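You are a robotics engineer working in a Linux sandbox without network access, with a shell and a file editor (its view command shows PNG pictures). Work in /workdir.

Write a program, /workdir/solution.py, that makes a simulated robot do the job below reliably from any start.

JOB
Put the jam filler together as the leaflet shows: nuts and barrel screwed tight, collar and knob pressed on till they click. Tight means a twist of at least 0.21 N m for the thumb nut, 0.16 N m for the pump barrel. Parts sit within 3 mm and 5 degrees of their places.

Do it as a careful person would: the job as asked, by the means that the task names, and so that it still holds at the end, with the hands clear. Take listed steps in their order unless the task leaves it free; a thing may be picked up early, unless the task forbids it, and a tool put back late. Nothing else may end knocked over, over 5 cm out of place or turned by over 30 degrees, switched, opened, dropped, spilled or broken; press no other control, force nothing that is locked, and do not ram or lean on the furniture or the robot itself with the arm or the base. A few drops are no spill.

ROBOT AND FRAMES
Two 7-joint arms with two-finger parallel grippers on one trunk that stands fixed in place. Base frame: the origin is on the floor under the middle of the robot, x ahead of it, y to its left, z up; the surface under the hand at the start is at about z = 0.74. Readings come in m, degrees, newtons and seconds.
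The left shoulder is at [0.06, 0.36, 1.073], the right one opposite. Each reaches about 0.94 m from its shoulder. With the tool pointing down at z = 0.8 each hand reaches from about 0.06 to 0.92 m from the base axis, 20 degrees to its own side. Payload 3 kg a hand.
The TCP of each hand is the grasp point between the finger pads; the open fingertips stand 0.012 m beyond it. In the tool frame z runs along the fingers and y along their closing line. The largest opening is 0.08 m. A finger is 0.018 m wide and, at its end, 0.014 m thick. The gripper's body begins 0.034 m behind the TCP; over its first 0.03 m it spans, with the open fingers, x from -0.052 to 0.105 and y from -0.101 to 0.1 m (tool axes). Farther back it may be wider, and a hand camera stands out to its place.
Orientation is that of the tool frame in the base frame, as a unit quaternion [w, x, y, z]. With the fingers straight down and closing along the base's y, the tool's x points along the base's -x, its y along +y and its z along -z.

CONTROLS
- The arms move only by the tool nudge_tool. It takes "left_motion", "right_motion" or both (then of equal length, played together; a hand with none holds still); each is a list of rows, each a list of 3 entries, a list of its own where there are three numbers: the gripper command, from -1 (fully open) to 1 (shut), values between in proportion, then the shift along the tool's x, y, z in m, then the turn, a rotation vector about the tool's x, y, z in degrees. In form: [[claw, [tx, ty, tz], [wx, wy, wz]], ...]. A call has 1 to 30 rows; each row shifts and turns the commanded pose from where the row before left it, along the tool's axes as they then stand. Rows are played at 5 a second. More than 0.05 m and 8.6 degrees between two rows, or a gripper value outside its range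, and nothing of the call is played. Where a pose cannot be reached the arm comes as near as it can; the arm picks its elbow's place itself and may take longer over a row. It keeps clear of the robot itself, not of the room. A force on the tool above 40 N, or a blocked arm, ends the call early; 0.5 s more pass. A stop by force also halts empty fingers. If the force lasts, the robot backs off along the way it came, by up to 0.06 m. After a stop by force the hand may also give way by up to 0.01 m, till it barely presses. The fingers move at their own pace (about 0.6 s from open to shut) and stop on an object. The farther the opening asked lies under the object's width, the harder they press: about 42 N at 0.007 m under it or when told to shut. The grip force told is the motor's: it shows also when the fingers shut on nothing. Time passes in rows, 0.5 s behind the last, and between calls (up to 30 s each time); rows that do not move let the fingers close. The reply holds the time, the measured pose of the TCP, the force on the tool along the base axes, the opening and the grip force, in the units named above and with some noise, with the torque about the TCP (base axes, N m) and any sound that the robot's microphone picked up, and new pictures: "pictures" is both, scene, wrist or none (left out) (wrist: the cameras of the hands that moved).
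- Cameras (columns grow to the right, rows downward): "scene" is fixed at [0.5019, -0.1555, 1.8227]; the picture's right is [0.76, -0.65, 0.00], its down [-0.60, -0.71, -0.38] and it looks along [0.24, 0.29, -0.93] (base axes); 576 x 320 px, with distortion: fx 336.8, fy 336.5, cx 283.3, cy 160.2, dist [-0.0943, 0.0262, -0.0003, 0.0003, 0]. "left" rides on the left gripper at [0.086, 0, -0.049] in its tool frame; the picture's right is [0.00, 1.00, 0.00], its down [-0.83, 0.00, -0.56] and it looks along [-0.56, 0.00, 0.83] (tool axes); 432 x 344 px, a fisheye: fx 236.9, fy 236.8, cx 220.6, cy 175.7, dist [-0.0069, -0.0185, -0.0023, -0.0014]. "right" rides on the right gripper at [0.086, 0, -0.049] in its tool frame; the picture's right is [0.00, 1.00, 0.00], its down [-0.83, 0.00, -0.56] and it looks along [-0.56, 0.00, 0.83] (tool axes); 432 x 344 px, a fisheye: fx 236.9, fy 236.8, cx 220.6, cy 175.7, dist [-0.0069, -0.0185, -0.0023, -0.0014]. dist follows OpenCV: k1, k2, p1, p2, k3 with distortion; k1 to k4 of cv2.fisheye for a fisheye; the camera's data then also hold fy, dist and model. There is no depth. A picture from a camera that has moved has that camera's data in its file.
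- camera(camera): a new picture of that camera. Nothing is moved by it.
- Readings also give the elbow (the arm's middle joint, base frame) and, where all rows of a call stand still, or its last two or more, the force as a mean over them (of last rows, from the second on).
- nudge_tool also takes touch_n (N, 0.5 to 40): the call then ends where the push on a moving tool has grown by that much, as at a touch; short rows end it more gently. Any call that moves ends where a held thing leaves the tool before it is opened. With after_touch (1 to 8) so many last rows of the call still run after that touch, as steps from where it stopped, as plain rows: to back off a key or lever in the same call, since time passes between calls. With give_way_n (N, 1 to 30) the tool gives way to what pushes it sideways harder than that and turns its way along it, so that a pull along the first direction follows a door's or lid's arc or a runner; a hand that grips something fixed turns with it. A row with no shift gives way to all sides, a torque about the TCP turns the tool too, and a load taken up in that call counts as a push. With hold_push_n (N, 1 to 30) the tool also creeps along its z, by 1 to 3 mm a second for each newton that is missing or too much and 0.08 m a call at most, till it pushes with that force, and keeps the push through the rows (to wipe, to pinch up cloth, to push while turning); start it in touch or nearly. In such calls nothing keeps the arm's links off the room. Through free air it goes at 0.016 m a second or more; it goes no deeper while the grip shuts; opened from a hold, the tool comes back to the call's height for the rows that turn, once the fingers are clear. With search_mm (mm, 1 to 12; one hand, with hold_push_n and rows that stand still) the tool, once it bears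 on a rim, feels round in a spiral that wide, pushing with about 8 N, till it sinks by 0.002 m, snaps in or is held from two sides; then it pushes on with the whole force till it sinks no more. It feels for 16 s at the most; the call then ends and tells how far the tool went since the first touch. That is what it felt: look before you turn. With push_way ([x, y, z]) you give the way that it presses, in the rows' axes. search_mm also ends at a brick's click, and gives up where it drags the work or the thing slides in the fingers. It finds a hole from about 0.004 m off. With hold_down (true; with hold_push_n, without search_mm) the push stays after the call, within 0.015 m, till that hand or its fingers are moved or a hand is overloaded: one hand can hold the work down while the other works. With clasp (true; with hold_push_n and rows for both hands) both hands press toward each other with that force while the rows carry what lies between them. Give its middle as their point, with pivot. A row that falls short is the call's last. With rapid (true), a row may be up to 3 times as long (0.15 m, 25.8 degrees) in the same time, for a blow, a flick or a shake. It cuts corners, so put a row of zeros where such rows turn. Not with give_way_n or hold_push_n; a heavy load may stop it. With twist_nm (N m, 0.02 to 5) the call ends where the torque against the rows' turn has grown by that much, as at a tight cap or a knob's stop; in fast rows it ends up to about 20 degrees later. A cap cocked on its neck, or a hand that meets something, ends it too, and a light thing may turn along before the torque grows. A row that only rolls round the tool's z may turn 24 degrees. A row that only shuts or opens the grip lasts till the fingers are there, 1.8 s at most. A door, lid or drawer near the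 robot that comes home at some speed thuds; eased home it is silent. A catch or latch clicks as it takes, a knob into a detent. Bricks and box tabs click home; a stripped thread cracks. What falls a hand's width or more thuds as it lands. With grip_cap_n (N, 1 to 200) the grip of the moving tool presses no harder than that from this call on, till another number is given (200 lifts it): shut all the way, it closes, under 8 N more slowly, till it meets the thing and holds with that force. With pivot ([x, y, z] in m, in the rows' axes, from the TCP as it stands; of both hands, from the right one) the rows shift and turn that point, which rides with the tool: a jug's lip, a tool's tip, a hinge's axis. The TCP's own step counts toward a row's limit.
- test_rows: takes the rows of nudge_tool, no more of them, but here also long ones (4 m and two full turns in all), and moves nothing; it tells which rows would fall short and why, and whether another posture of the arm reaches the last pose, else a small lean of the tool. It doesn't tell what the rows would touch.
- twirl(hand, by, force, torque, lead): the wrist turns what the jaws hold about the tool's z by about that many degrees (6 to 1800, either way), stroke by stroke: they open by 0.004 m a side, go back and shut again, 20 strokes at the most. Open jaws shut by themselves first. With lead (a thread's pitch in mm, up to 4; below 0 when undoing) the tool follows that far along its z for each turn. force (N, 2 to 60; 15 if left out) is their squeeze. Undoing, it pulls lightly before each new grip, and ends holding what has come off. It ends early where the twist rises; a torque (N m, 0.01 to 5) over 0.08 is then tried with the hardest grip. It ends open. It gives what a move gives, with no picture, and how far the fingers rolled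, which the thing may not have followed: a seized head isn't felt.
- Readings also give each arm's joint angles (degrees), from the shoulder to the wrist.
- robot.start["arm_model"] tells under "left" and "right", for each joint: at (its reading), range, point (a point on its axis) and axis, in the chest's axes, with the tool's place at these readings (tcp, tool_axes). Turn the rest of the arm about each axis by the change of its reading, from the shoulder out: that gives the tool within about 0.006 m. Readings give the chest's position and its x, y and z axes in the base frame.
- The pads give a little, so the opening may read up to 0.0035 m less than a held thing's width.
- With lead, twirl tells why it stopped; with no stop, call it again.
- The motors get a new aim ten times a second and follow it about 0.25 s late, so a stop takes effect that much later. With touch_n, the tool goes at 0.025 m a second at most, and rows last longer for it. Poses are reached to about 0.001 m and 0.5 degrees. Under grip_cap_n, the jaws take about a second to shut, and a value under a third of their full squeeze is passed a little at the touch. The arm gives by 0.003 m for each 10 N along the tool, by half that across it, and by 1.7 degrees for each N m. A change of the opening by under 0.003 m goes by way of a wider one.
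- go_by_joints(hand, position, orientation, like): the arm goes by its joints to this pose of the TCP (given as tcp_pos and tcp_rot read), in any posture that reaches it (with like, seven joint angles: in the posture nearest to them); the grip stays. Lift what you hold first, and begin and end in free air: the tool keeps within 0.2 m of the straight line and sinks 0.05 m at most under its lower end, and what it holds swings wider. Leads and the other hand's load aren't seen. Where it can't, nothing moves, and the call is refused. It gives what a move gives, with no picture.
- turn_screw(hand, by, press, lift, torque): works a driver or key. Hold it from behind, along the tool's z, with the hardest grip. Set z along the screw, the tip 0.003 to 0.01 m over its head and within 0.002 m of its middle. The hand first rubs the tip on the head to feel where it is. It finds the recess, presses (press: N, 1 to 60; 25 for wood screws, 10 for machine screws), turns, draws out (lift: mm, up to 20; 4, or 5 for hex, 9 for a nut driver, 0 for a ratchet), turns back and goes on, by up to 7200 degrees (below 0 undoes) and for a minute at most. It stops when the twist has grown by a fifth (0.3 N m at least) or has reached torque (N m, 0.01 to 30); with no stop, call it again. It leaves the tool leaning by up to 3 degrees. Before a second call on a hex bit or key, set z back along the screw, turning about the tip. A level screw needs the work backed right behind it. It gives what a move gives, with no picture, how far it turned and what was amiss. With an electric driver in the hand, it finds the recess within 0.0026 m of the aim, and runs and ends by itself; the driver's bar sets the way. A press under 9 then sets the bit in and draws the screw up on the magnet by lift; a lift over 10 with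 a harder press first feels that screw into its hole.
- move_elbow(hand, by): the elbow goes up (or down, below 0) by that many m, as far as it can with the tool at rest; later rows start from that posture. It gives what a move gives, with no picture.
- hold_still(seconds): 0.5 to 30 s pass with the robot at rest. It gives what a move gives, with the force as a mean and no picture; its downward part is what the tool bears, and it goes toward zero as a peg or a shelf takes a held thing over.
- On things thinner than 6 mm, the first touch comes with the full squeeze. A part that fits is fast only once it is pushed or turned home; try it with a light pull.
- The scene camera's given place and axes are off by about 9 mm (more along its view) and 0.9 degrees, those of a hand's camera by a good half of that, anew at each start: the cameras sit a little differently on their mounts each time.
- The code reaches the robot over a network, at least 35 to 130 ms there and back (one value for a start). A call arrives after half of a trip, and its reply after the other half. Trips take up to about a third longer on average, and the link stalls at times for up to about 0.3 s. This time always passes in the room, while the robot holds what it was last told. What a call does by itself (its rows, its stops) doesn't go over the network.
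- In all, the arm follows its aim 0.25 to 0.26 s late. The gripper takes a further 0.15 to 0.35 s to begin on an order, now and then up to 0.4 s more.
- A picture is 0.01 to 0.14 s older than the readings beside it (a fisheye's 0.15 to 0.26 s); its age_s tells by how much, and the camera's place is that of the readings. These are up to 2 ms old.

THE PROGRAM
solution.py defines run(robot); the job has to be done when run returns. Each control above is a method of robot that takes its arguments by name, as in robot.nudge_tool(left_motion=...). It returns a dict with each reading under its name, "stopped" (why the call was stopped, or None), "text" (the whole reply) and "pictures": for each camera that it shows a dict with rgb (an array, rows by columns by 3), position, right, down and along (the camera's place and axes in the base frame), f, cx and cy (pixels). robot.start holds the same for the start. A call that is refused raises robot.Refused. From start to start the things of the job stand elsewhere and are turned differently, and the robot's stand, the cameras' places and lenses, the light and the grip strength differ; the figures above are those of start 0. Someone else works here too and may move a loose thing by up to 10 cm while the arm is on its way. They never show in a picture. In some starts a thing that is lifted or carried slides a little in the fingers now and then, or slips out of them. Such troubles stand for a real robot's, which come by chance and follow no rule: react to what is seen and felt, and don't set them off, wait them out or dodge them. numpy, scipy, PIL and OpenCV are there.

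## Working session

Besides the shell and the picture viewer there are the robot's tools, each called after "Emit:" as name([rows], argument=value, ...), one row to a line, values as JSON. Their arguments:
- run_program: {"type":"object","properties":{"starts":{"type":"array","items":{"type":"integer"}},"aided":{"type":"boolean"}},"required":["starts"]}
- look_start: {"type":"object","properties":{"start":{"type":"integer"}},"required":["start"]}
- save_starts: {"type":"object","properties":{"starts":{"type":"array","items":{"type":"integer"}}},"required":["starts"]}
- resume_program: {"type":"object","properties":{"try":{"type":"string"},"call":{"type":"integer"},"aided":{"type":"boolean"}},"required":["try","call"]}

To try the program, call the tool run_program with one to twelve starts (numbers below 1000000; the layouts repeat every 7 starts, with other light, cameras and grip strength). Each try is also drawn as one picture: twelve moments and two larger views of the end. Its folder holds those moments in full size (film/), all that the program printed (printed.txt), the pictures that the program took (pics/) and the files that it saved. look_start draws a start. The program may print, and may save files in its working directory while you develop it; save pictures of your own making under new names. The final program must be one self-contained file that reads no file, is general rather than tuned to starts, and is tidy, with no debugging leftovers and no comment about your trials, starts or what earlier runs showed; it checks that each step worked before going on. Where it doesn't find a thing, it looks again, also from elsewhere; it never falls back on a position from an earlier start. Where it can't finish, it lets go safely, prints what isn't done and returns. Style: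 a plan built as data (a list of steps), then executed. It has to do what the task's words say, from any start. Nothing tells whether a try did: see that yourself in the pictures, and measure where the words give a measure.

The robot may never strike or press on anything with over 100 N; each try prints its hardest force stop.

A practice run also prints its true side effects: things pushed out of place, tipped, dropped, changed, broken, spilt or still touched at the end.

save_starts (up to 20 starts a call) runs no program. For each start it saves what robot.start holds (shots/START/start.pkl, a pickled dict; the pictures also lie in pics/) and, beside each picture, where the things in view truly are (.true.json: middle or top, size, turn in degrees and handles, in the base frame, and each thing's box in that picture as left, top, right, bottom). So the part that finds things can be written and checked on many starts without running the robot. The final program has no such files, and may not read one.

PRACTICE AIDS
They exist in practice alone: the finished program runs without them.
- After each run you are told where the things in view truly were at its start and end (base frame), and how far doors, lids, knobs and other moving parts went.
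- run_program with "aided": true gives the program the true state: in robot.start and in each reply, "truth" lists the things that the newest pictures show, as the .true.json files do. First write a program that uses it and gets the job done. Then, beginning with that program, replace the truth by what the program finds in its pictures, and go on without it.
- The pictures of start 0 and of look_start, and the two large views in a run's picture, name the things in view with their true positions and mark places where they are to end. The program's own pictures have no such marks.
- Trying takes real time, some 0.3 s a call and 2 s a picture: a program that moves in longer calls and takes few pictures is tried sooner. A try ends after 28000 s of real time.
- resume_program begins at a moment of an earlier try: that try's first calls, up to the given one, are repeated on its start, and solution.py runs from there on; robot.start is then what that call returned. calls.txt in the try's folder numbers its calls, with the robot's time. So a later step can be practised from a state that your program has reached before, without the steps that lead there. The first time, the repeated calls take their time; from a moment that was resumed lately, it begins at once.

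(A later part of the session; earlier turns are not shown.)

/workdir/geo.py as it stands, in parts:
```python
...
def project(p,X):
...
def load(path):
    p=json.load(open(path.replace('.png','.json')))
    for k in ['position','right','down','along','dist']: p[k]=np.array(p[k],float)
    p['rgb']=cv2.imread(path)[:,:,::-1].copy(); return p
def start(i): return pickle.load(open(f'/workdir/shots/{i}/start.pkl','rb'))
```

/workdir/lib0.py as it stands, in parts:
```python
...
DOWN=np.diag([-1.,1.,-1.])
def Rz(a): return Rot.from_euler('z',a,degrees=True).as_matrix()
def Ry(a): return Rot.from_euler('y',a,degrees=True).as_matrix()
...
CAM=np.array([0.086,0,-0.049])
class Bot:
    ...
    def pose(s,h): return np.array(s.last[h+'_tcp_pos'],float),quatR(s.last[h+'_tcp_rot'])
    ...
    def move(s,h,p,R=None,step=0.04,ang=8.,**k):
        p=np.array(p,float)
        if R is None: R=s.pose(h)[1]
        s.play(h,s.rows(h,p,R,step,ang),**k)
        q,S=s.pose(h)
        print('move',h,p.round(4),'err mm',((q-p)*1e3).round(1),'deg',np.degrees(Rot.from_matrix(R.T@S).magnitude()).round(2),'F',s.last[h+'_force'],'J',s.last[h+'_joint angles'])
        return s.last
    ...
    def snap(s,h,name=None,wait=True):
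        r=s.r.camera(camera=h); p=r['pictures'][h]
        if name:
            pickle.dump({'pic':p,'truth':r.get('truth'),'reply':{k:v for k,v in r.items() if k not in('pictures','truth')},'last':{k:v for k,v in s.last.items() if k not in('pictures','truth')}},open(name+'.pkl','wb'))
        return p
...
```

Emit:
run_program(starts=[6], aided=true)

```text
start 6: the program ran to its end; ended at 17 s after 32 calls; force stops 0; side effects: none; picture: runs/003_start6/film.png
truly, at the start (base frame, m): filler base middle [0.761, 0.171, 0.784], turned -66.0 degrees; pump block middle [0.861, 0.43, 0.756], turned -91.0 degrees; jam nozzle middle [0.841, -0.059, 0.762], turned -117.0 degrees; jam nozzle middle [0.809, -0.122, 0.762], turned -117.0 degrees; valve cage middle [0.772, 0.516, 0.758], turned -57.0 degrees; valve ball middle [0.762, -0.199, 0.759], turned -117.0 degrees; jam hopper middle [0.85, -0.237, 0.796], turned -117.0 degrees; hopper lid middle [0.664, 0.432, 0.757], turned -59.0 degrees; piston middle [0.935, -0.101, 0.802], turned -117.0 degrees; thumb nut middle [0.783, 0.364, 0.747], turned -122.0 degrees; thumb nut middle [0.781, 0.441, 0.747], turned -85.0 degrees; pump barrel middle [0.906, -0.159, 0.783], turned -117.0 degrees; barrel collar middle [0.609, 0.0, 0.748], turned -83.0 degrees; pump knob middle [0.622, -0.141, 0.755], turned -71.0 degrees; draining board middle [0.845, -0.157, 0.752], turned -117.0 degrees
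truly, at the end (base frame, m): filler base middle [0.761, 0.171, 0.784], turned -66.0 degrees; pump block middle [0.861, 0.43, 0.756], turned -91.0 degrees; jam nozzle middle [0.841, -0.059, 0.762], turned -117.0 degrees; jam nozzle middle [0.809, -0.122, 0.762], turned -117.0 degrees; valve cage middle [0.772, 0.516, 0.758], turned -57.0 degrees; valve ball middle [0.762, -0.199, 0.759], turned -117.0 degrees; jam hopper middle [0.85, -0.237, 0.796], turned -117.0 degrees; hopper lid middle [0.664, 0.432, 0.757], turned -59.0 degrees; piston middle [0.935, -0.101, 0.802], turned -117.0 degrees; thumb nut middle [0.783, 0.364, 0.747], turned -122.0 degrees; thumb nut middle [0.781, 0.441, 0.747], turned -85.0 degrees; pump barrel middle [0.906, -0.159, 0.783], turned -117.0 degrees; barrel collar middle [0.609, 0.0, 0.748], turned -83.0 degrees; pump knob middle [0.622, -0.141, 0.755], turned -71.0 degrees; jam filler leaflet middle [1.068, 0.411, 0.873], turned -85.0 degrees; draining board middle [0.845, -0.157, 0.752], turned -117.0 degrees
left_elbow: [0.3334, 0.3815, 1.2518]
right_tcp_pos: [0.548, -0.2098, 1.0138]
right_tcp_rot: [0.0, 0.0, 1.0, 0.0]
right_force: [0.0, -0.6, -1.6]
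right_moment: [0.0, 0.01, -0.01]
right_grip_width: 0.0797
right_grasp_force: 0.2
right_joint angles: [12.5, -2.4, 4.6, 130.4, 0.2, 52.0, 17.0]
right_elbow: [0.1261, -0.3384, 1.3905]
left joints allow a turn about the tool's z of: [230.0, -150.0]
chest position: [0.0004, 0.0001, 1.0729]
chest axes: [[1.0, -0.0001, -0.0001], [0.0001, 1.0, -0.0001], [0.0001, 0.0001, 1.0]]
move left [1.031  0.57   1.0288] err mm [-74.8 -89.8 -17.5] deg 0.12 F [0.6, -0.5, 0.1] J [-9.4, 72.1, 4.3, 23.8, 1.4, 50.5, -9.9]
move left [1.0352 0.485  1.0288] err mm [-78.7  -5.  -18. ] deg 0.23 F [-0.2, -1.1, 0.4] J [-9.4, 72.1, 4.2, 24.0, 1.3, 50.4, -9.8]
move left [1.0395 0.4    1.0288] err mm [-83.   77.8 -17. ] deg 0.14 F [-0.2, 0.2, 0.5] J [-9.1, 73.0, 4.1, 22.2, 1.3, 51.2, -9.7]
move left [1.0437 0.315  1.0288] err mm [-86.3 161.9 -17.2] deg 0.14 F [-0.6, -0.5, -0.6] J [-9.2, 71.4, 4.2, 25.0, 1.3, 49.8, -9.6]
move left [1.048  0.23   1.0288] err mm [-89.7 238.  -17.2] deg 0.14 F [-0.5, 0.4, 0.7] J [-9.0, 68.6, 4.8, 30.3, 0.2, 47.3, -8.7]
move left [1.0176 0.23   0.9552] err mm [-57.3 224.6  53.9] deg 0.14 F [0.8, -0.4, -0.7] J [-7.9, 69.3, 4.5, 29.3, -0.1, 47.6, -7.6]
move left [1.0133 0.315  0.9552] err mm [-51.5 130.7  50.5] deg 0.14 F [0.2, -0.1, 0.0] J [-7.1, 71.5, 4.5, 25.8, -0.6, 48.8, -6.7]
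move left [1.0091 0.4    0.9552] err mm [-47.4  44.3  48.2] deg 0.14 F [0.0, -1.2, -1.0] J [-6.8, 73.4, 4.4, 22.7, -0.6, 50.0, -6.6]
move left [1.0048 0.485  0.9552] err mm [-43.2 -39.4  46.6] deg 0.14 F [0.4, 0.5, -0.1] J [-6.9, 73.5, 4.4, 22.7, -0.6, 49.9, -6.8]
move left [1.0006 0.57   0.9552] err mm [ -39.2 -120.7   45.8] deg 0.14 F [0.1, 1.0, 0.6] J [-7.3, 71.5, 4.4, 26.6, -0.3, 48.1, -7.1]
move left [0.9702 0.57   0.8816] err mm [  -9.5 -105.1  103.2] deg 0.14 F [0.2, 0.5, 0.1] J [-8.7, 72.1, 5.3, 27.8, -0.5, 46.3, -8.4]
move left [0.9744 0.485  0.8816] err mm [-13.6 -17.1  79.7] deg 0.14 F [-0.3, -0.6, 0.3] J [-9.0, 72.9, 5.4, 29.7, -0.4, 43.6, -8.8]
move left [0.9787 0.4    0.8816] err mm [-15.9  52.3  61.8] deg 0.14 F [0.0, 0.6, 0.1] J [-7.4, 78.1, 4.8, 22.8, -0.6, 45.3, -7.6]
move left [0.9829 0.315  0.8816] err mm [-18.2 111.8  50.1] deg 0.14 F [0.5, 0.3, 0.7] J [-5.5, 79.7, 4.0, 21.7, -1.2, 44.7, -5.3]
move left [0.9872 0.23   0.8816] err mm [-20.9 176.3  44.4] deg 0.14 F [0.4, -0.1, -0.5] J [-4.0, 79.0, 3.5, 23.7, -1.6, 43.3, -3.6]
```

```bash
cd /workdir; ls runs/003_start6 runs/003_start6/*/; cut -c1-600 runs/003_start6/printed.txt | head -30; head -8 runs/003_start6/calls.txt | cut -c1-400; python3 -c "
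import pickle,cv2,numpy as np
d=pickle.load(open('runs/003_start6/leaf_all.pkl','rb'))
print(d['reply']); print([t for t in d['truth'] if 'leaf' in t['name']])
cv2.imwrite('tmp/a.png',cv2.resize(d['pic']['rgb'][::-1,::-1,::-1],None,fx=3,fy=3,interpolation=cv2.INTER_CUBIC))
"
```

```text
runs/003_start6:
calls.txt
film
film.png
leaf_17_23.pkl
leaf_17_31.pkl
leaf_17_40.pkl
leaf_17_48.pkl
leaf_17_56.pkl
leaf_25_23.pkl
leaf_25_31.pkl
leaf_25_40.pkl
leaf_25_48.pkl
leaf_25_56.pkl
leaf_9_23.pkl
leaf_9_31.pkl
leaf_9_40.pkl
leaf_9_48.pkl
leaf_9_56.pkl
leaf_all.pkl
pics
printed.txt
solution.py

runs/003_start6/film/:
00_0s.png
01_0s.png
02_5s.png
03_5s.png
04_5s.png
05_11s.png
06_11s.png
07_16s.png
08_16s.png
09_16s.png
10_17s.png
11_17s.png

runs/003_start6/pics/:
000_left.json
000_left.png
000_right.json
000_right.png
000_scene.json
000_scene.png
002_left.json
002_left.png
004_left.json
004_left.png
007_left.json
007_left.png
009_left.json
009_left.png
011_left.json
011_left.png
013_left.json
013_left.png
015_left.json
015_left.png
017_left.json
017_left.png
020_left.json
020_left.png
022_left.json
022_left.png
024_left.json
024_left.png
026_left.json
026_left.png
028_left.json
028_left.png
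030_left.json
030_left.png
033_left.json
033_left.png
035_left.json
035_left.png
[{'name': 'filler base', 'centre': [0.761, 0.171, 0.784], 'size': [0.24, 0.13, 0.089], 'yaw': -66.0, 'tilt': 0, 'foot_top_z': [0.74, 0.829]}, {'name': 'pump block', 'centre': [0.861, 0.43, 0.756], 'size': [0.19, 0.066, 0.032], 'yaw': -91.0, 'tilt': 0, 'foot_top_z': [0.74, 0.772]}, {'name': 'jam nozzle', 'centre': [0.841, -0.059, 0.762], 'size': [0.019, 0.019, 0.092], 'yaw': -117.0, 'tilt': 90, 'foot_top_z': [0.752, 0.771]}, {'name': 'jam nozzle', 'centre': [0.809, -0.122, 0.762], 'size': [0.019, 0.019, 0.092], 'yaw': -117.0, 'tilt': 90, 'foot_top_z': [0.752, 0.771]}, {'name': 'valve cage', 'ce
move left [0.8903 0.4    0.9935] err mm [-0.3 -0.8 -2.2] deg 0.23 F [-0.2, 0.9, -0.5] J [-4.8, 42.4, 2.5, 80.2, 0.1, 23.5, -3.6]
time: 2.9
left_tcp_pos: [0.89, 0.3992, 0.9913]
left_tcp_rot: [0.292, 0.0, 0.956, 0.002]
left_force: [-0.2, 0.9, -0.5]
left_moment: [-0.01, -0.01, -0.02]
left_grip_width: 0.0802
left_grasp_force: 0.0
left_joint angles: [-4.8, 42.4, 2.5, 80.2, 0.1, 23.5, -3.6]
left_elbow: [0.3334, 0.3815, 1.2518]
right_tcp_pos: [0.548, -0.2098, 1.0138]
right_tcp_rot: [0.0, 0.0, 1.0, 0.0]
right_force: [0.0, -0.6, -1.6]
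right_moment: [0.0, 0.01, -0.01]
right_grip_width: 0.0797
right_grasp_force: 0.2
right_joint angles: [12.5, -2.4, 4.6, 130.4, 0.2, 52.0, 17.0]
right_elbow: [0.1261, -0.3384, 1.3905]
left joints allow a turn about the tool's z of: [230.0, -150.0]
chest position: [0.0004, 0.0001, 1.0729]
chest axes: [[1.0, -0.0001, -0.0001], [0.0001, 1.0, -0.0001], [0.0001, 0.0001, 1.0]]
move left [1.031  0.57   1.0288] err mm [-74.8 -89.8 -17.5] deg 0.12 F [0.6, -0.5, 0.1] J [-9.4, 72.1, 4.3, 23.8, 1.4, 50.5, -9.9]
move left [1.0352 0.485  1.0288] err mm [-78.7  -5.  -18. ] deg 0.23 F [-0.2, -1.1, 0.4] J [-9.4, 72.1, 4.2, 24.0, 1.3, 50.4, -9.8]
move left [1.0395 0.4    1.0288] err mm [-83.   77.8 -17. ] deg 0.14 F [-0.2, 0.2, 0.5] J [-9.1, 73.0, 4.1, 22.2, 1.3, 51.2, -9.7]
move left [1.0437 0.315  1.0288] err mm [-86.3 161.9 -17.2] deg 0.14 F [-0.6, -0.5, -0.6] J [-9.2, 71.4, 4.2, 25.0, 1.3, 49.8, -9.6]
move left [1.048  0.23   1.0288] err mm [-89.7 238.  -17.2] deg 0.14 F [-0.5, 0.4, 0.7] J [-9.0, 68.6, 4.8, 30.3, 0.2, 47.3, -8.7]
move left [1.0176 0.23   0.9552] err mm [-57.3 224.6  53.9] deg 0.14 F [0.8, -0.4, -0.7] J [-7.9, 69.3, 4.5, 29.3, -0.1, 47.6, -7.6]
move left [1.0133 0.315  0.9552] err mm [-51.5 130.7  50.5] deg 0.14 F [0.2, -0.1, 0.0] J [-7.1, 71.5, 4.5, 25.8, -0.6, 48.8, -6.7]
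move left [1.0091 0.4    0.9552] err mm [-47.4  44.3  48.2] deg 0.14 F [0.0, -1.2, -1.0] J [-6.8, 73.4, 4.4, 22.7, -0.6, 50.0, -6.6]
1 2.9 s nudge_tool
2 3.0 s camera
3 4.4 s nudge_tool
4 4.5 s camera
5 5.3 s nudge_tool
6 5.3 s camera
7 6.2 s nudge_tool
8 6.2 s camera
{'stopped': None, 'text': 'taken', 'taken': ''}
[{'name': 'jam filler leaflet', 'centre': [1.068, 0.411, 0.873], 'size': [0.42, 0.193, 0.265], 'yaw': -85.0, 'tilt': 0, 'foot_top_z': [0.74, 1.005]}]
```

View /workdir/tmp/a.png

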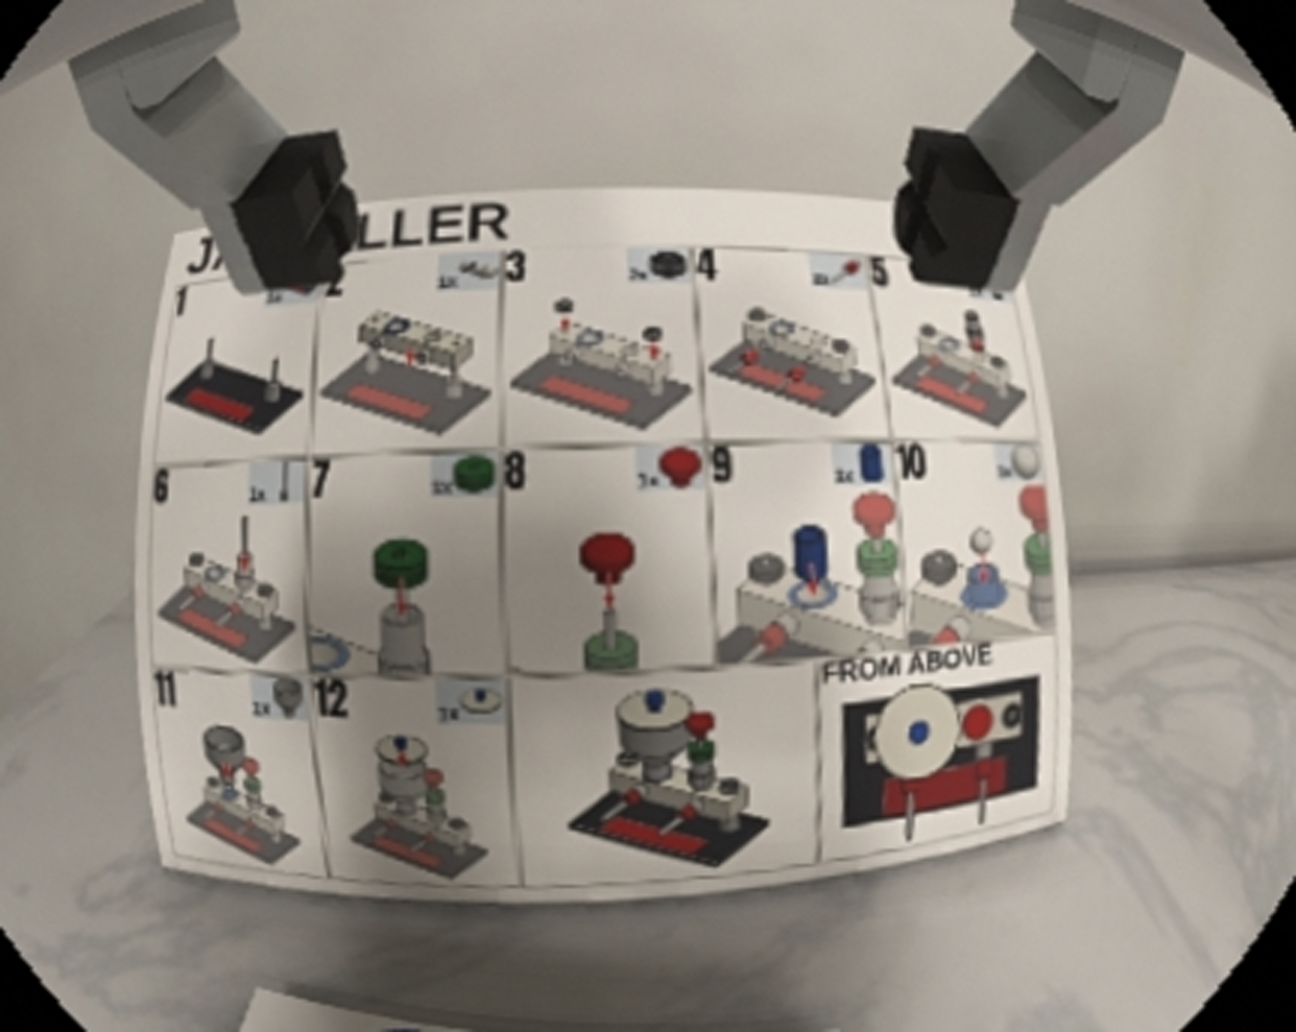

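View /workdir/runs/003_start6/film.png

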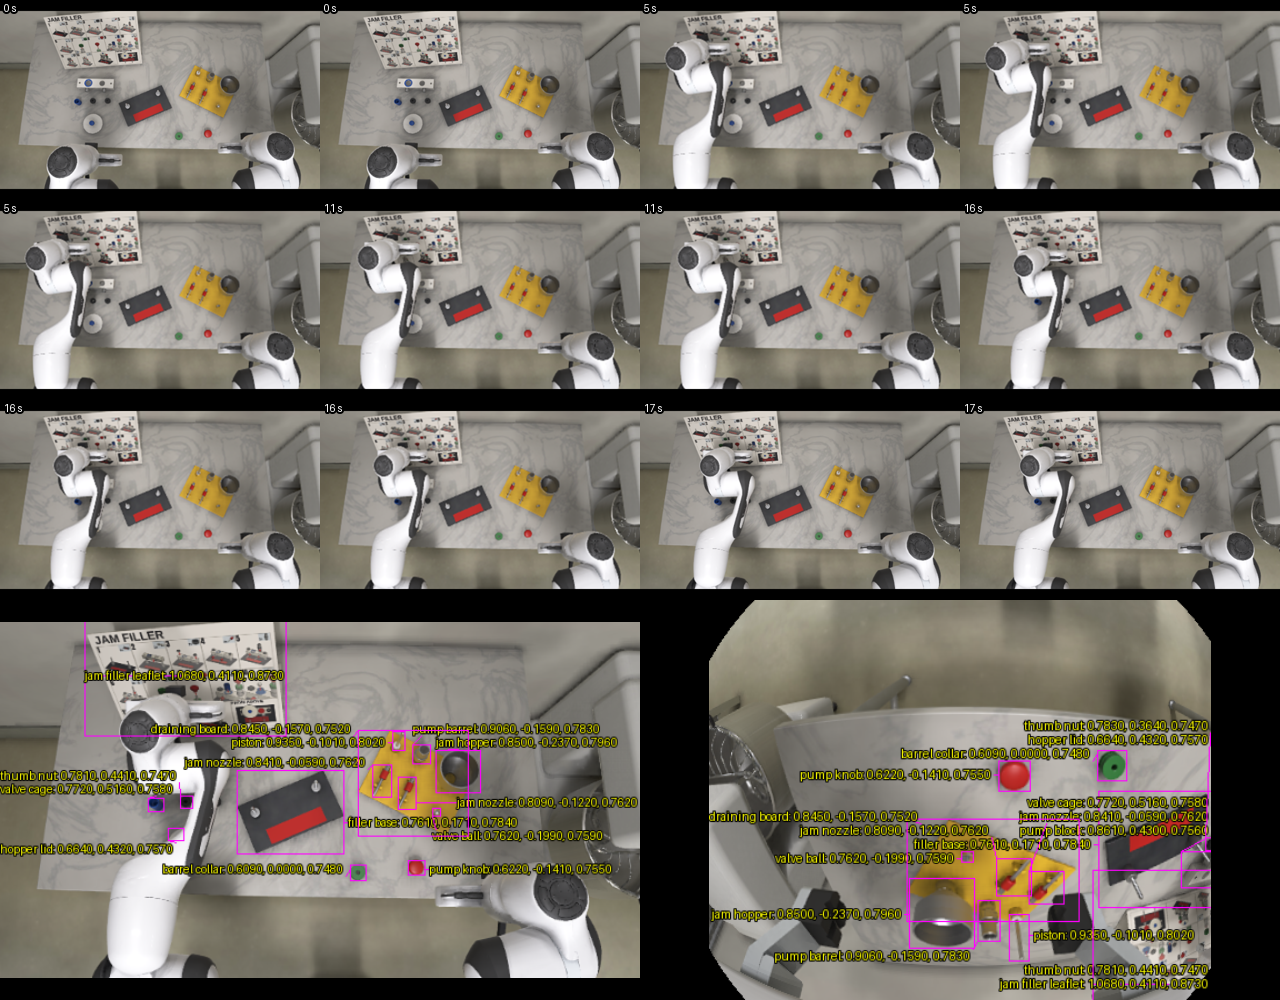

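```bash
cd /workdir; cat >> geo.py <<'EOF'
def pk(path): return pickle.load(open(path,'rb'))
def virtual(p,target,half,n=600,up=(0,0,1)):
    """pinhole view towards target, half = half width in m at the target"""
    target=np.array(target,float); d=target-p['position']; d/=np.linalg.norm(d)
    r=np.cross(d,up); r/=np.linalg.norm(r); dn=np.cross(d,r)
    g=np.linspace(-half,half,n); X=target+g[None,:,None]*r+g[:,None,None]*dn
    uv=project(p,X).astype(np.float32)
    return cv2.remap(p['rgb'],uv[...,0],uv[...,1],cv2.INTER_CUBIC)
def ortho(p,o,ex,ey,w,h,res):
    gx=np.arange(-w/2,w/2,res); gy=np.arange(-h/2,h/2,res)
    X=np.array(o)+gx[None,:,None]*np.array(ex)+gy[:,None,None]*np.array(ey)
    uv=project(p,X).astype(np.float32)
    return cv2.remap(p['rgb'],uv[...,0],uv[...,1],cv2.INTER_CUBIC)
def save(name,img): cv2.imwrite('/workdir/tmp/'+name+'.png',np.ascontiguousarray(img[:,:,::-1]))
def grid(ims,cols):
    h=max(i.shape[0] for i in ims); w=max(i.shape[1] for i in ims)
    rows=(len(ims)+cols-1)//cols; out=np.zeros((rows*h,cols*w,3),np.uint8)
    for k,i in enumerate(ims): out[k//cols*h:k//cols*h+i.shape[0],k%cols*w:k%cols*w+i.shape[1]]=i
    return out
EOF
python3 -c "
from geo import *
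a=np.radians(-85); ex=np.array([np.cos(a),np.sin(a),0]); back=np.array([-np.sin(a),np.cos(a),0])
up=back*0.5+np.array([0,0,0.866])
ims=[]
for n in ['leaf_25_40','leaf_9_23']:
    p=pk('runs/003_start6/'+n+'.pkl')['pic']
    ims.append(ortho(p,[1.05,0.41,0.873],ex,-up,0.44,0.33,0.0003))
save('a',ims[1]); save('b',ims[0])
"
```

```text
(no output)
```

View /workdir/tmp/a.png

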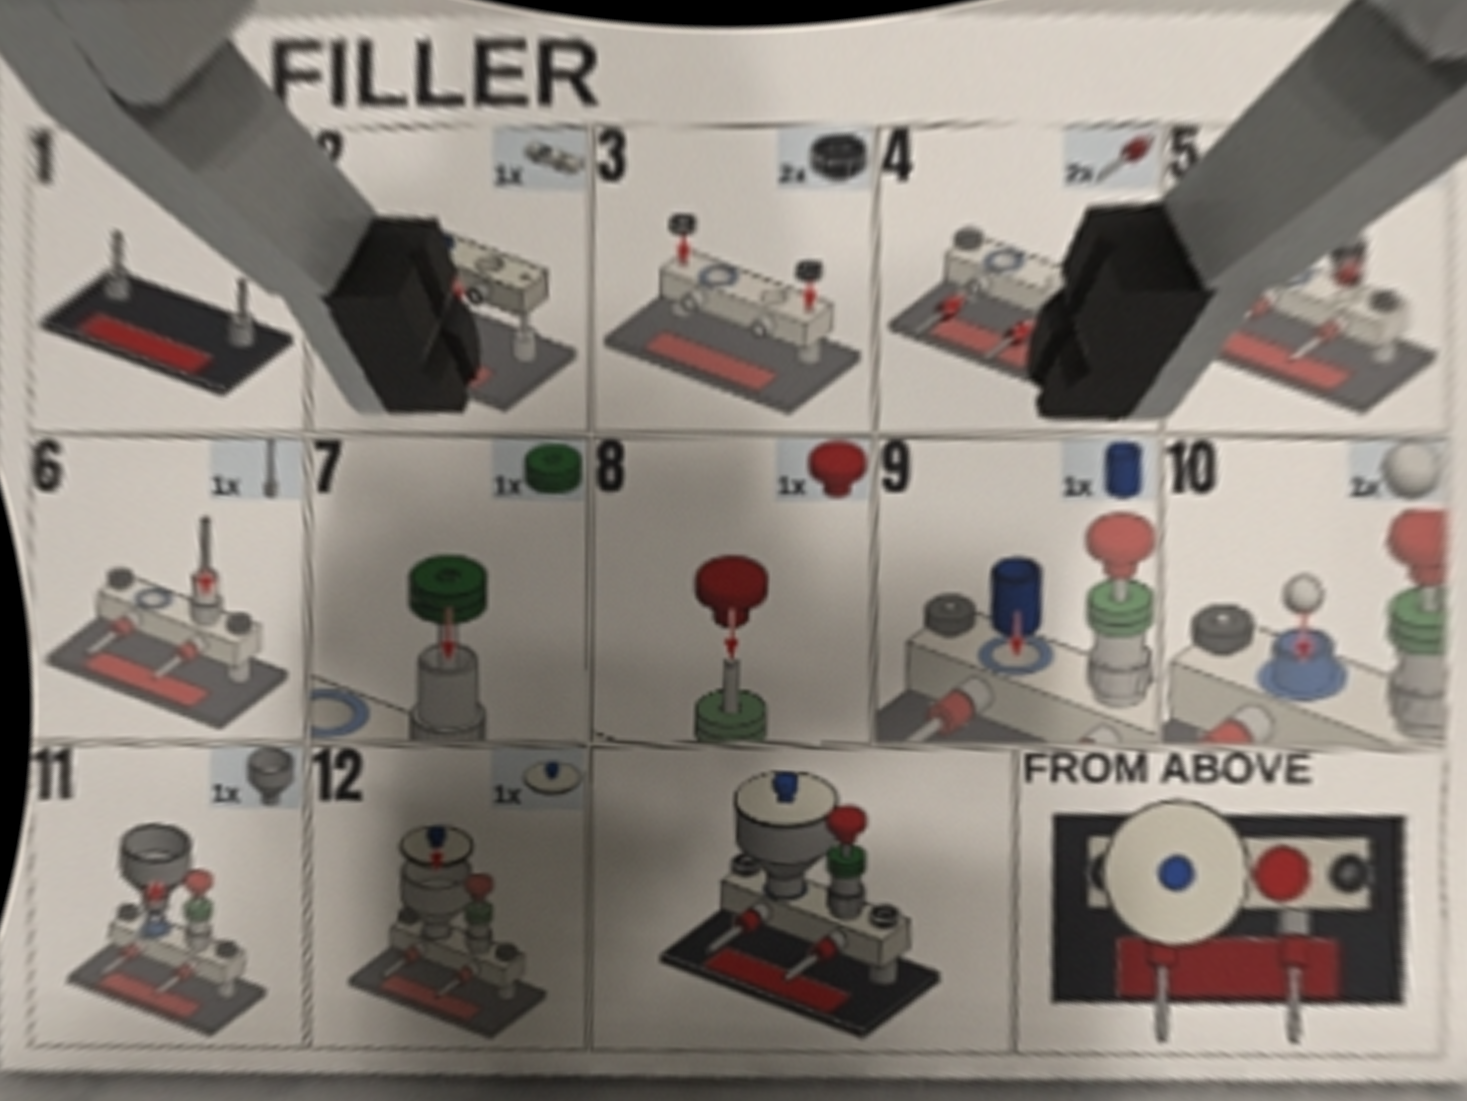

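```bash
cd /workdir; cat >> lib0.py <<'EOF'
SH={'left':np.array([0.06,0.36,1.073]),'right':np.array([0.06,-0.36,1.073])}
def stretch(h,p,R):
    z=R[:,2]; v=np.array(p)-0.207*z-SH[h]; a=v@z
    return float(np.hypot(np.linalg.norm(v-a*z)-0.088,a))
def ori(yaw,tilt=0,head=None):
    """fingers down, camera side towards yaw+180; then leaned so that the fingers point towards head"""
    head=yaw if head is None else head
    return Rz(head)@Ry(-tilt)@Rz(-head)@Rz(yaw)@DOWN
ALONG=np.array([-0.5621,0,0.8271])
def truth(robot):
    T={}
    for t in robot.start['truth']:
        n=t['name']
        if n in T: n+='2'
        T[n]=t
    return T
EOF
cat > t2.py <<'EOF'
def run(robot):
    b=Bot(robot); T=truth(robot)
    def view(h,name,c,dist,yaw,tilt,head=None):
        R=ori(yaw,tilt,head); cam=np.array(c)-dist*(R@ALONG); p=cam-R@CAM
        s=stretch(h,p,R)
        if s>0.712: print('skip',name,s); return
        q,S=b.pose(h)
        b.move(h,[q[0]-0.02,q[1],max(q[2],0.93)])
        b.move(h,[p[0]-0.02,p[1],max(p[2],0.93)],R)
        b.move(h,p,R)
        robot.hold_still(seconds=0.5)
        b.snap(h,name)
    c=lambda n:np.array(T[n]['centre'])
    view('left','base_a',c('filler base'),0.22,0,0)
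    view('left','base_b',c('filler base'),0.2,28,25)
    view('left','base_c',c('filler base'),0.2,-70,0)
    view('left','block_a',c('pump block'),0.16,-18,15)
    view('left','block_b',c('pump block'),0.17,-18,30)
    view('left','block_c',c('pump block'),0.16,-150,34,10)
    view('left','cage_a',c('valve cage'),0.135,-90,0)
    view('left','cage_b',c('valve cage'),0.135,-180,25,0)
    view('left','lid_a',c('hopper lid'),0.15,90,25)
    view('left','nut_a',c('thumb nut'),0.125,0,0)
    view('left','nut_b',c('thumb nut'),0.14,0,25)
    view('left','nut_c',c('thumb nut'),0.125,0,-25)
    b.move('left',[0.55,0.35,1.0],DOWN)
    view('right','collar_a',c('barrel collar'),0.125,0,0)
    view('right','collar_b',c('barrel collar'),0.14,0,28)
    view('right','knob_a',c('pump knob'),0.135,0,0)
    view('right','knob_b',c('pump knob'),0.15,0,35)
    view('right','noz_a',c('jam nozzle'),0.15,0,0)
    view('right','noz_b',c('jam nozzle'),0.17,-80,20)
    view('right','noz_c',c('jam nozzle2'),0.15,0,-20)
    view('right','ball_a',c('valve ball'),0.16,0,0)
    view('right','barrel_a',c('pump barrel')+[0,0,0.02],0.16,10,25)
    view('right','barrel_b',c('pump barrel')+[0,0,0.02],0.19,10,45)
    view('right','hop_a',c('jam hopper')+[0,0,0.02],0.19,40,40)
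    view('right','hop_b',c('jam hopper')+[0,0.05,0.02],0.2,-165,34,15)
EOF
cat lib0.py t2.py > solution.py
```

```text
(no output)
```

Emit:
run_program(starts=[1], aided=true)

```text
start 1: the program ran to its end; ended at 131 s after 116 calls; force stops 0; side effects: none; picture: runs/004_start1/film.png
truly, at the start (base frame, m): filler base middle [0.757, 0.166, 0.784], turned -62.0 degrees; pump block middle [0.87, 0.479, 0.756], turned -108.0 degrees; jam nozzle middle [0.747, -0.043, 0.762], turned -87.0 degrees; jam nozzle middle [0.75, -0.113, 0.762], turned -87.0 degrees; valve cage middle [0.775, 0.49, 0.758], turned -79.0 degrees; valve ball middle [0.747, -0.203, 0.759], turned -87.0 degrees; jam hopper middle [0.842, -0.194, 0.796], turned -87.0 degrees; hopper lid middle [0.672, 0.452, 0.757], turned -77.0 degrees; piston middle [0.85, -0.033, 0.802], turned -87.0 degrees; thumb nut middle [0.7, 0.338, 0.747], turned -94.0 degrees; thumb nut middle [0.877, 0.343, 0.747], turned -88.0 degrees; pump barrel middle [0.853, -0.098, 0.783], turned -87.0 degrees; barrel collar middle [0.586, 0.006, 0.748], turned -89.0 degrees; pump knob middle [0.64, -0.087, 0.755], turned -95.0 degrees
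truly, at the end (base frame, m): filler base middle [0.757, 0.166, 0.784], turned -62.0 degrees; pump block middle [0.87, 0.479, 0.756], turned -108.0 degrees; jam nozzle middle [0.747, -0.043, 0.762], turned -87.0 degrees; jam nozzle middle [0.75, -0.113, 0.762], turned -87.0 degrees; valve cage middle [0.775, 0.49, 0.758], turned -79.0 degrees; valve ball middle [0.747, -0.203, 0.759], turned -87.0 degrees; jam hopper middle [0.842, -0.194, 0.796], turned -87.0 degrees; hopper lid middle [0.672, 0.452, 0.757], turned -77.0 degrees; piston middle [0.85, -0.033, 0.802], turned -87.0 degrees; thumb nut middle [0.7, 0.338, 0.747], turned -94.0 degrees; thumb nut middle [0.877, 0.343, 0.747], turned -88.0 degrees; pump barrel middle [0.853, -0.098, 0.783], turned -87.0 degrees; barrel collar middle [0.586, 0.006, 0.748], turned -89.0 degrees; pump knob middle [0.64, -0.087, 0.755], turned -95.0 degrees; draining board middle [0.799, -0.126, 0.752], turned -87.0 degrees
4, 68.1, -21.0, 58.2, 34.3]
move right [ 0.7309 -0.0417  0.93  ] err mm [-0.3  1.2 -2.4] deg 0.11 F [-0.2, 0.1, 0.1] J [9.2, 45.7, 23.2, 75.0, -18.5, 62.5, 34.7]
move right [ 0.72   -0.0033  0.93  ] err mm [-2.1 -1.1  0.7] deg 0.14 F [-0.3, 0.2, 0.3] J [31.0, 51.8, 3.3, 59.8, -21.4, 77.6, 119.3]
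move right [ 0.74   -0.0033  0.8448] err mm [ 1.6 -0.5  1.7] deg 0.3 F [0.1, -0.7, 0.3] J [31.0, 65.2, 2.0, 48.0, -21.0, 75.6, 118.4]
skip noz_c 0.7428977565657763
move right [ 0.7216 -0.0038  0.93  ] err mm [-2.3 -1.1 -0.2] deg 0.43 F [-0.5, 0.0, 0.1] J [31.6, 52.3, 2.1, 59.0, -20.4, 77.8, 119.0]
move right [ 0.7231 -0.203   0.93  ] err mm [ 2.4  1.  -0.1] deg 0.51 F [0.2, 0.3, -1.1] J [-3.5, 33.6, 20.0, 94.1, -13.2, 54.6, 20.6]
move right [ 0.7431 -0.203   0.8423] err mm [ 0.1  1.  -1.6] deg 0.41 F [0.6, 0.6, 0.0] J [-0.7, 44.4, 16.7, 89.5, -16.1, 48.5, 22.4]
move right [ 0.7232 -0.202   0.93  ] err mm [ 0.5 -0.6 -2.3] deg 0.11 F [0.4, 0.2, 0.1] J [-2.3, 33.3, 18.6, 94.5, -13.0, 54.3, 21.3]
move right [ 0.7948 -0.1047  0.93  ] err mm [0.6 1.  4.5] deg 0.42 F [-0.7, 0.4, 0.4] J [7.2, 40.4, 14.4, 89.0, -25.2, 28.9, 26.0]
move right [ 0.8148 -0.1047  0.8769] err mm [-0.7 -0.2 -3.5] deg 0.26 F [-0.2, 0.3, -0.2] J [7.9, 49.4, 13.1, 83.0, -28.3, 25.8, 27.7]
move right [ 0.7941 -0.1049  0.93  ] err mm [-0.3 -2.6  1.5] deg 0.16 F [0.1, 0.2, 0.4] J [6.4, 40.2, 14.9, 90.1, -26.7, 27.7, 27.2]
move right [ 0.7432 -0.1138  0.93  ] err mm [ 0.7  0.6 -1.5] deg 0.1 F [-0.7, -0.8, -0.5] J [37.7, 35.8, -27.2, 107.7, -53.5, -9.4, 67.7]
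move right [ 0.7632 -0.1138  0.8648] err mm [1.  0.2 1.5] deg 0.13 F [-0.3, 0.6, -0.6] J [40.0, 47.9, -31.8, 101.1, -48.3, -15.0, 68.9]
move right [ 0.7442 -0.1136  0.93  ] err mm [-1.7  0.3 -0.4] deg 0.11 F [0.0, 0.0, -1.7] J [39.4, 35.8, -28.9, 108.6, -51.3, -10.0, 66.2]
move right [ 0.7565 -0.2489  0.93  ] err mm [ 0.4 -0.2  0.6] deg 0.15 F [-0.1, -1.5, 0.2] J [-47.9, 51.1, 56.4, 110.4, -50.1, 11.5, -7.4]
move right [ 0.7765 -0.2489  0.8855] err mm [ 1.7 -0.1  0.6] deg 0.19 F [0.1, -0.7, 0.0] J [-42.5, 56.9, 51.2, 104.2, -51.0, 10.0, -8.9]
move right [ 0.7582 -0.249   0.93  ] err mm [-0.7  0.6  0.5] deg 0.14 F [-0.6, 0.4, -0.3] J [-47.5, 50.8, 56.0, 110.4, -48.9, 11.2, -8.1]
move right [ 0.7803 -0.1552  0.93  ] err mm [-0.2 -0.3 -0.2] deg 0.14 F [-0.4, 0.3, 0.3] J [-34.9, 56.5, 60.3, 97.4, -84.7, 34.2, -130.4]
move right [ 0.8003 -0.1552  0.9273] err mm [ 1.1 -0.3  1.6] deg 0.23 F [-0.4, 0.7, -0.6] J [-32.9, 59.8, 60.6, 92.3, -83.8, 35.9, -133.5]
```

```bash
cd /workdir; grep -i -E "skip|stop" runs/004_start1/printed.txt | cut -c1-200; python3 -c "
from geo import *
import glob
def crop(n,half):
    p=pk('runs/004_start1/'+n+'.pkl')['pic']
    im=p['rgb'][::-1,::-1]; cx,cy=211,168
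    im=im[max(0,cy-half):cy+half,max(0,cx-half):cx+half]
    im=cv2.resize(im,(480,480),interpolation=cv2.INTER_CUBIC); cv2.putText(im,n,(5,20),0,0.7,(255,255,0),2); return im
save('a',grid([crop(n,h) for n,h in [('base_a',160),('base_b',160),('base_c',160),('block_a',160),('block_b',160),('block_c',160),('cage_a',60),('cage_b',60),('lid_a',110)] if glob.glob('runs/004_start1/'+n+'.pkl')],3))
save('b',grid([crop(n,h) for n,h in [('nut_a',50),('nut_b',50),('nut_c',50),('collar_a',55),('collar_b',55),('knob_a',55),('knob_b',55),('ball_a',50),('noz_a',110)] if glob.glob('runs/004_start1/'+n+'.pkl')],3))
save('c',grid([crop(n,h) for n,h in [('noz_b',100),('barrel_a',130),('barrel_b',120),('hop_a',120),('hop_b',160)] if glob.glob('runs/004_start1/'+n+'.pkl')],3))
"
```

```text
skip noz_c 0.7428977565657763
```

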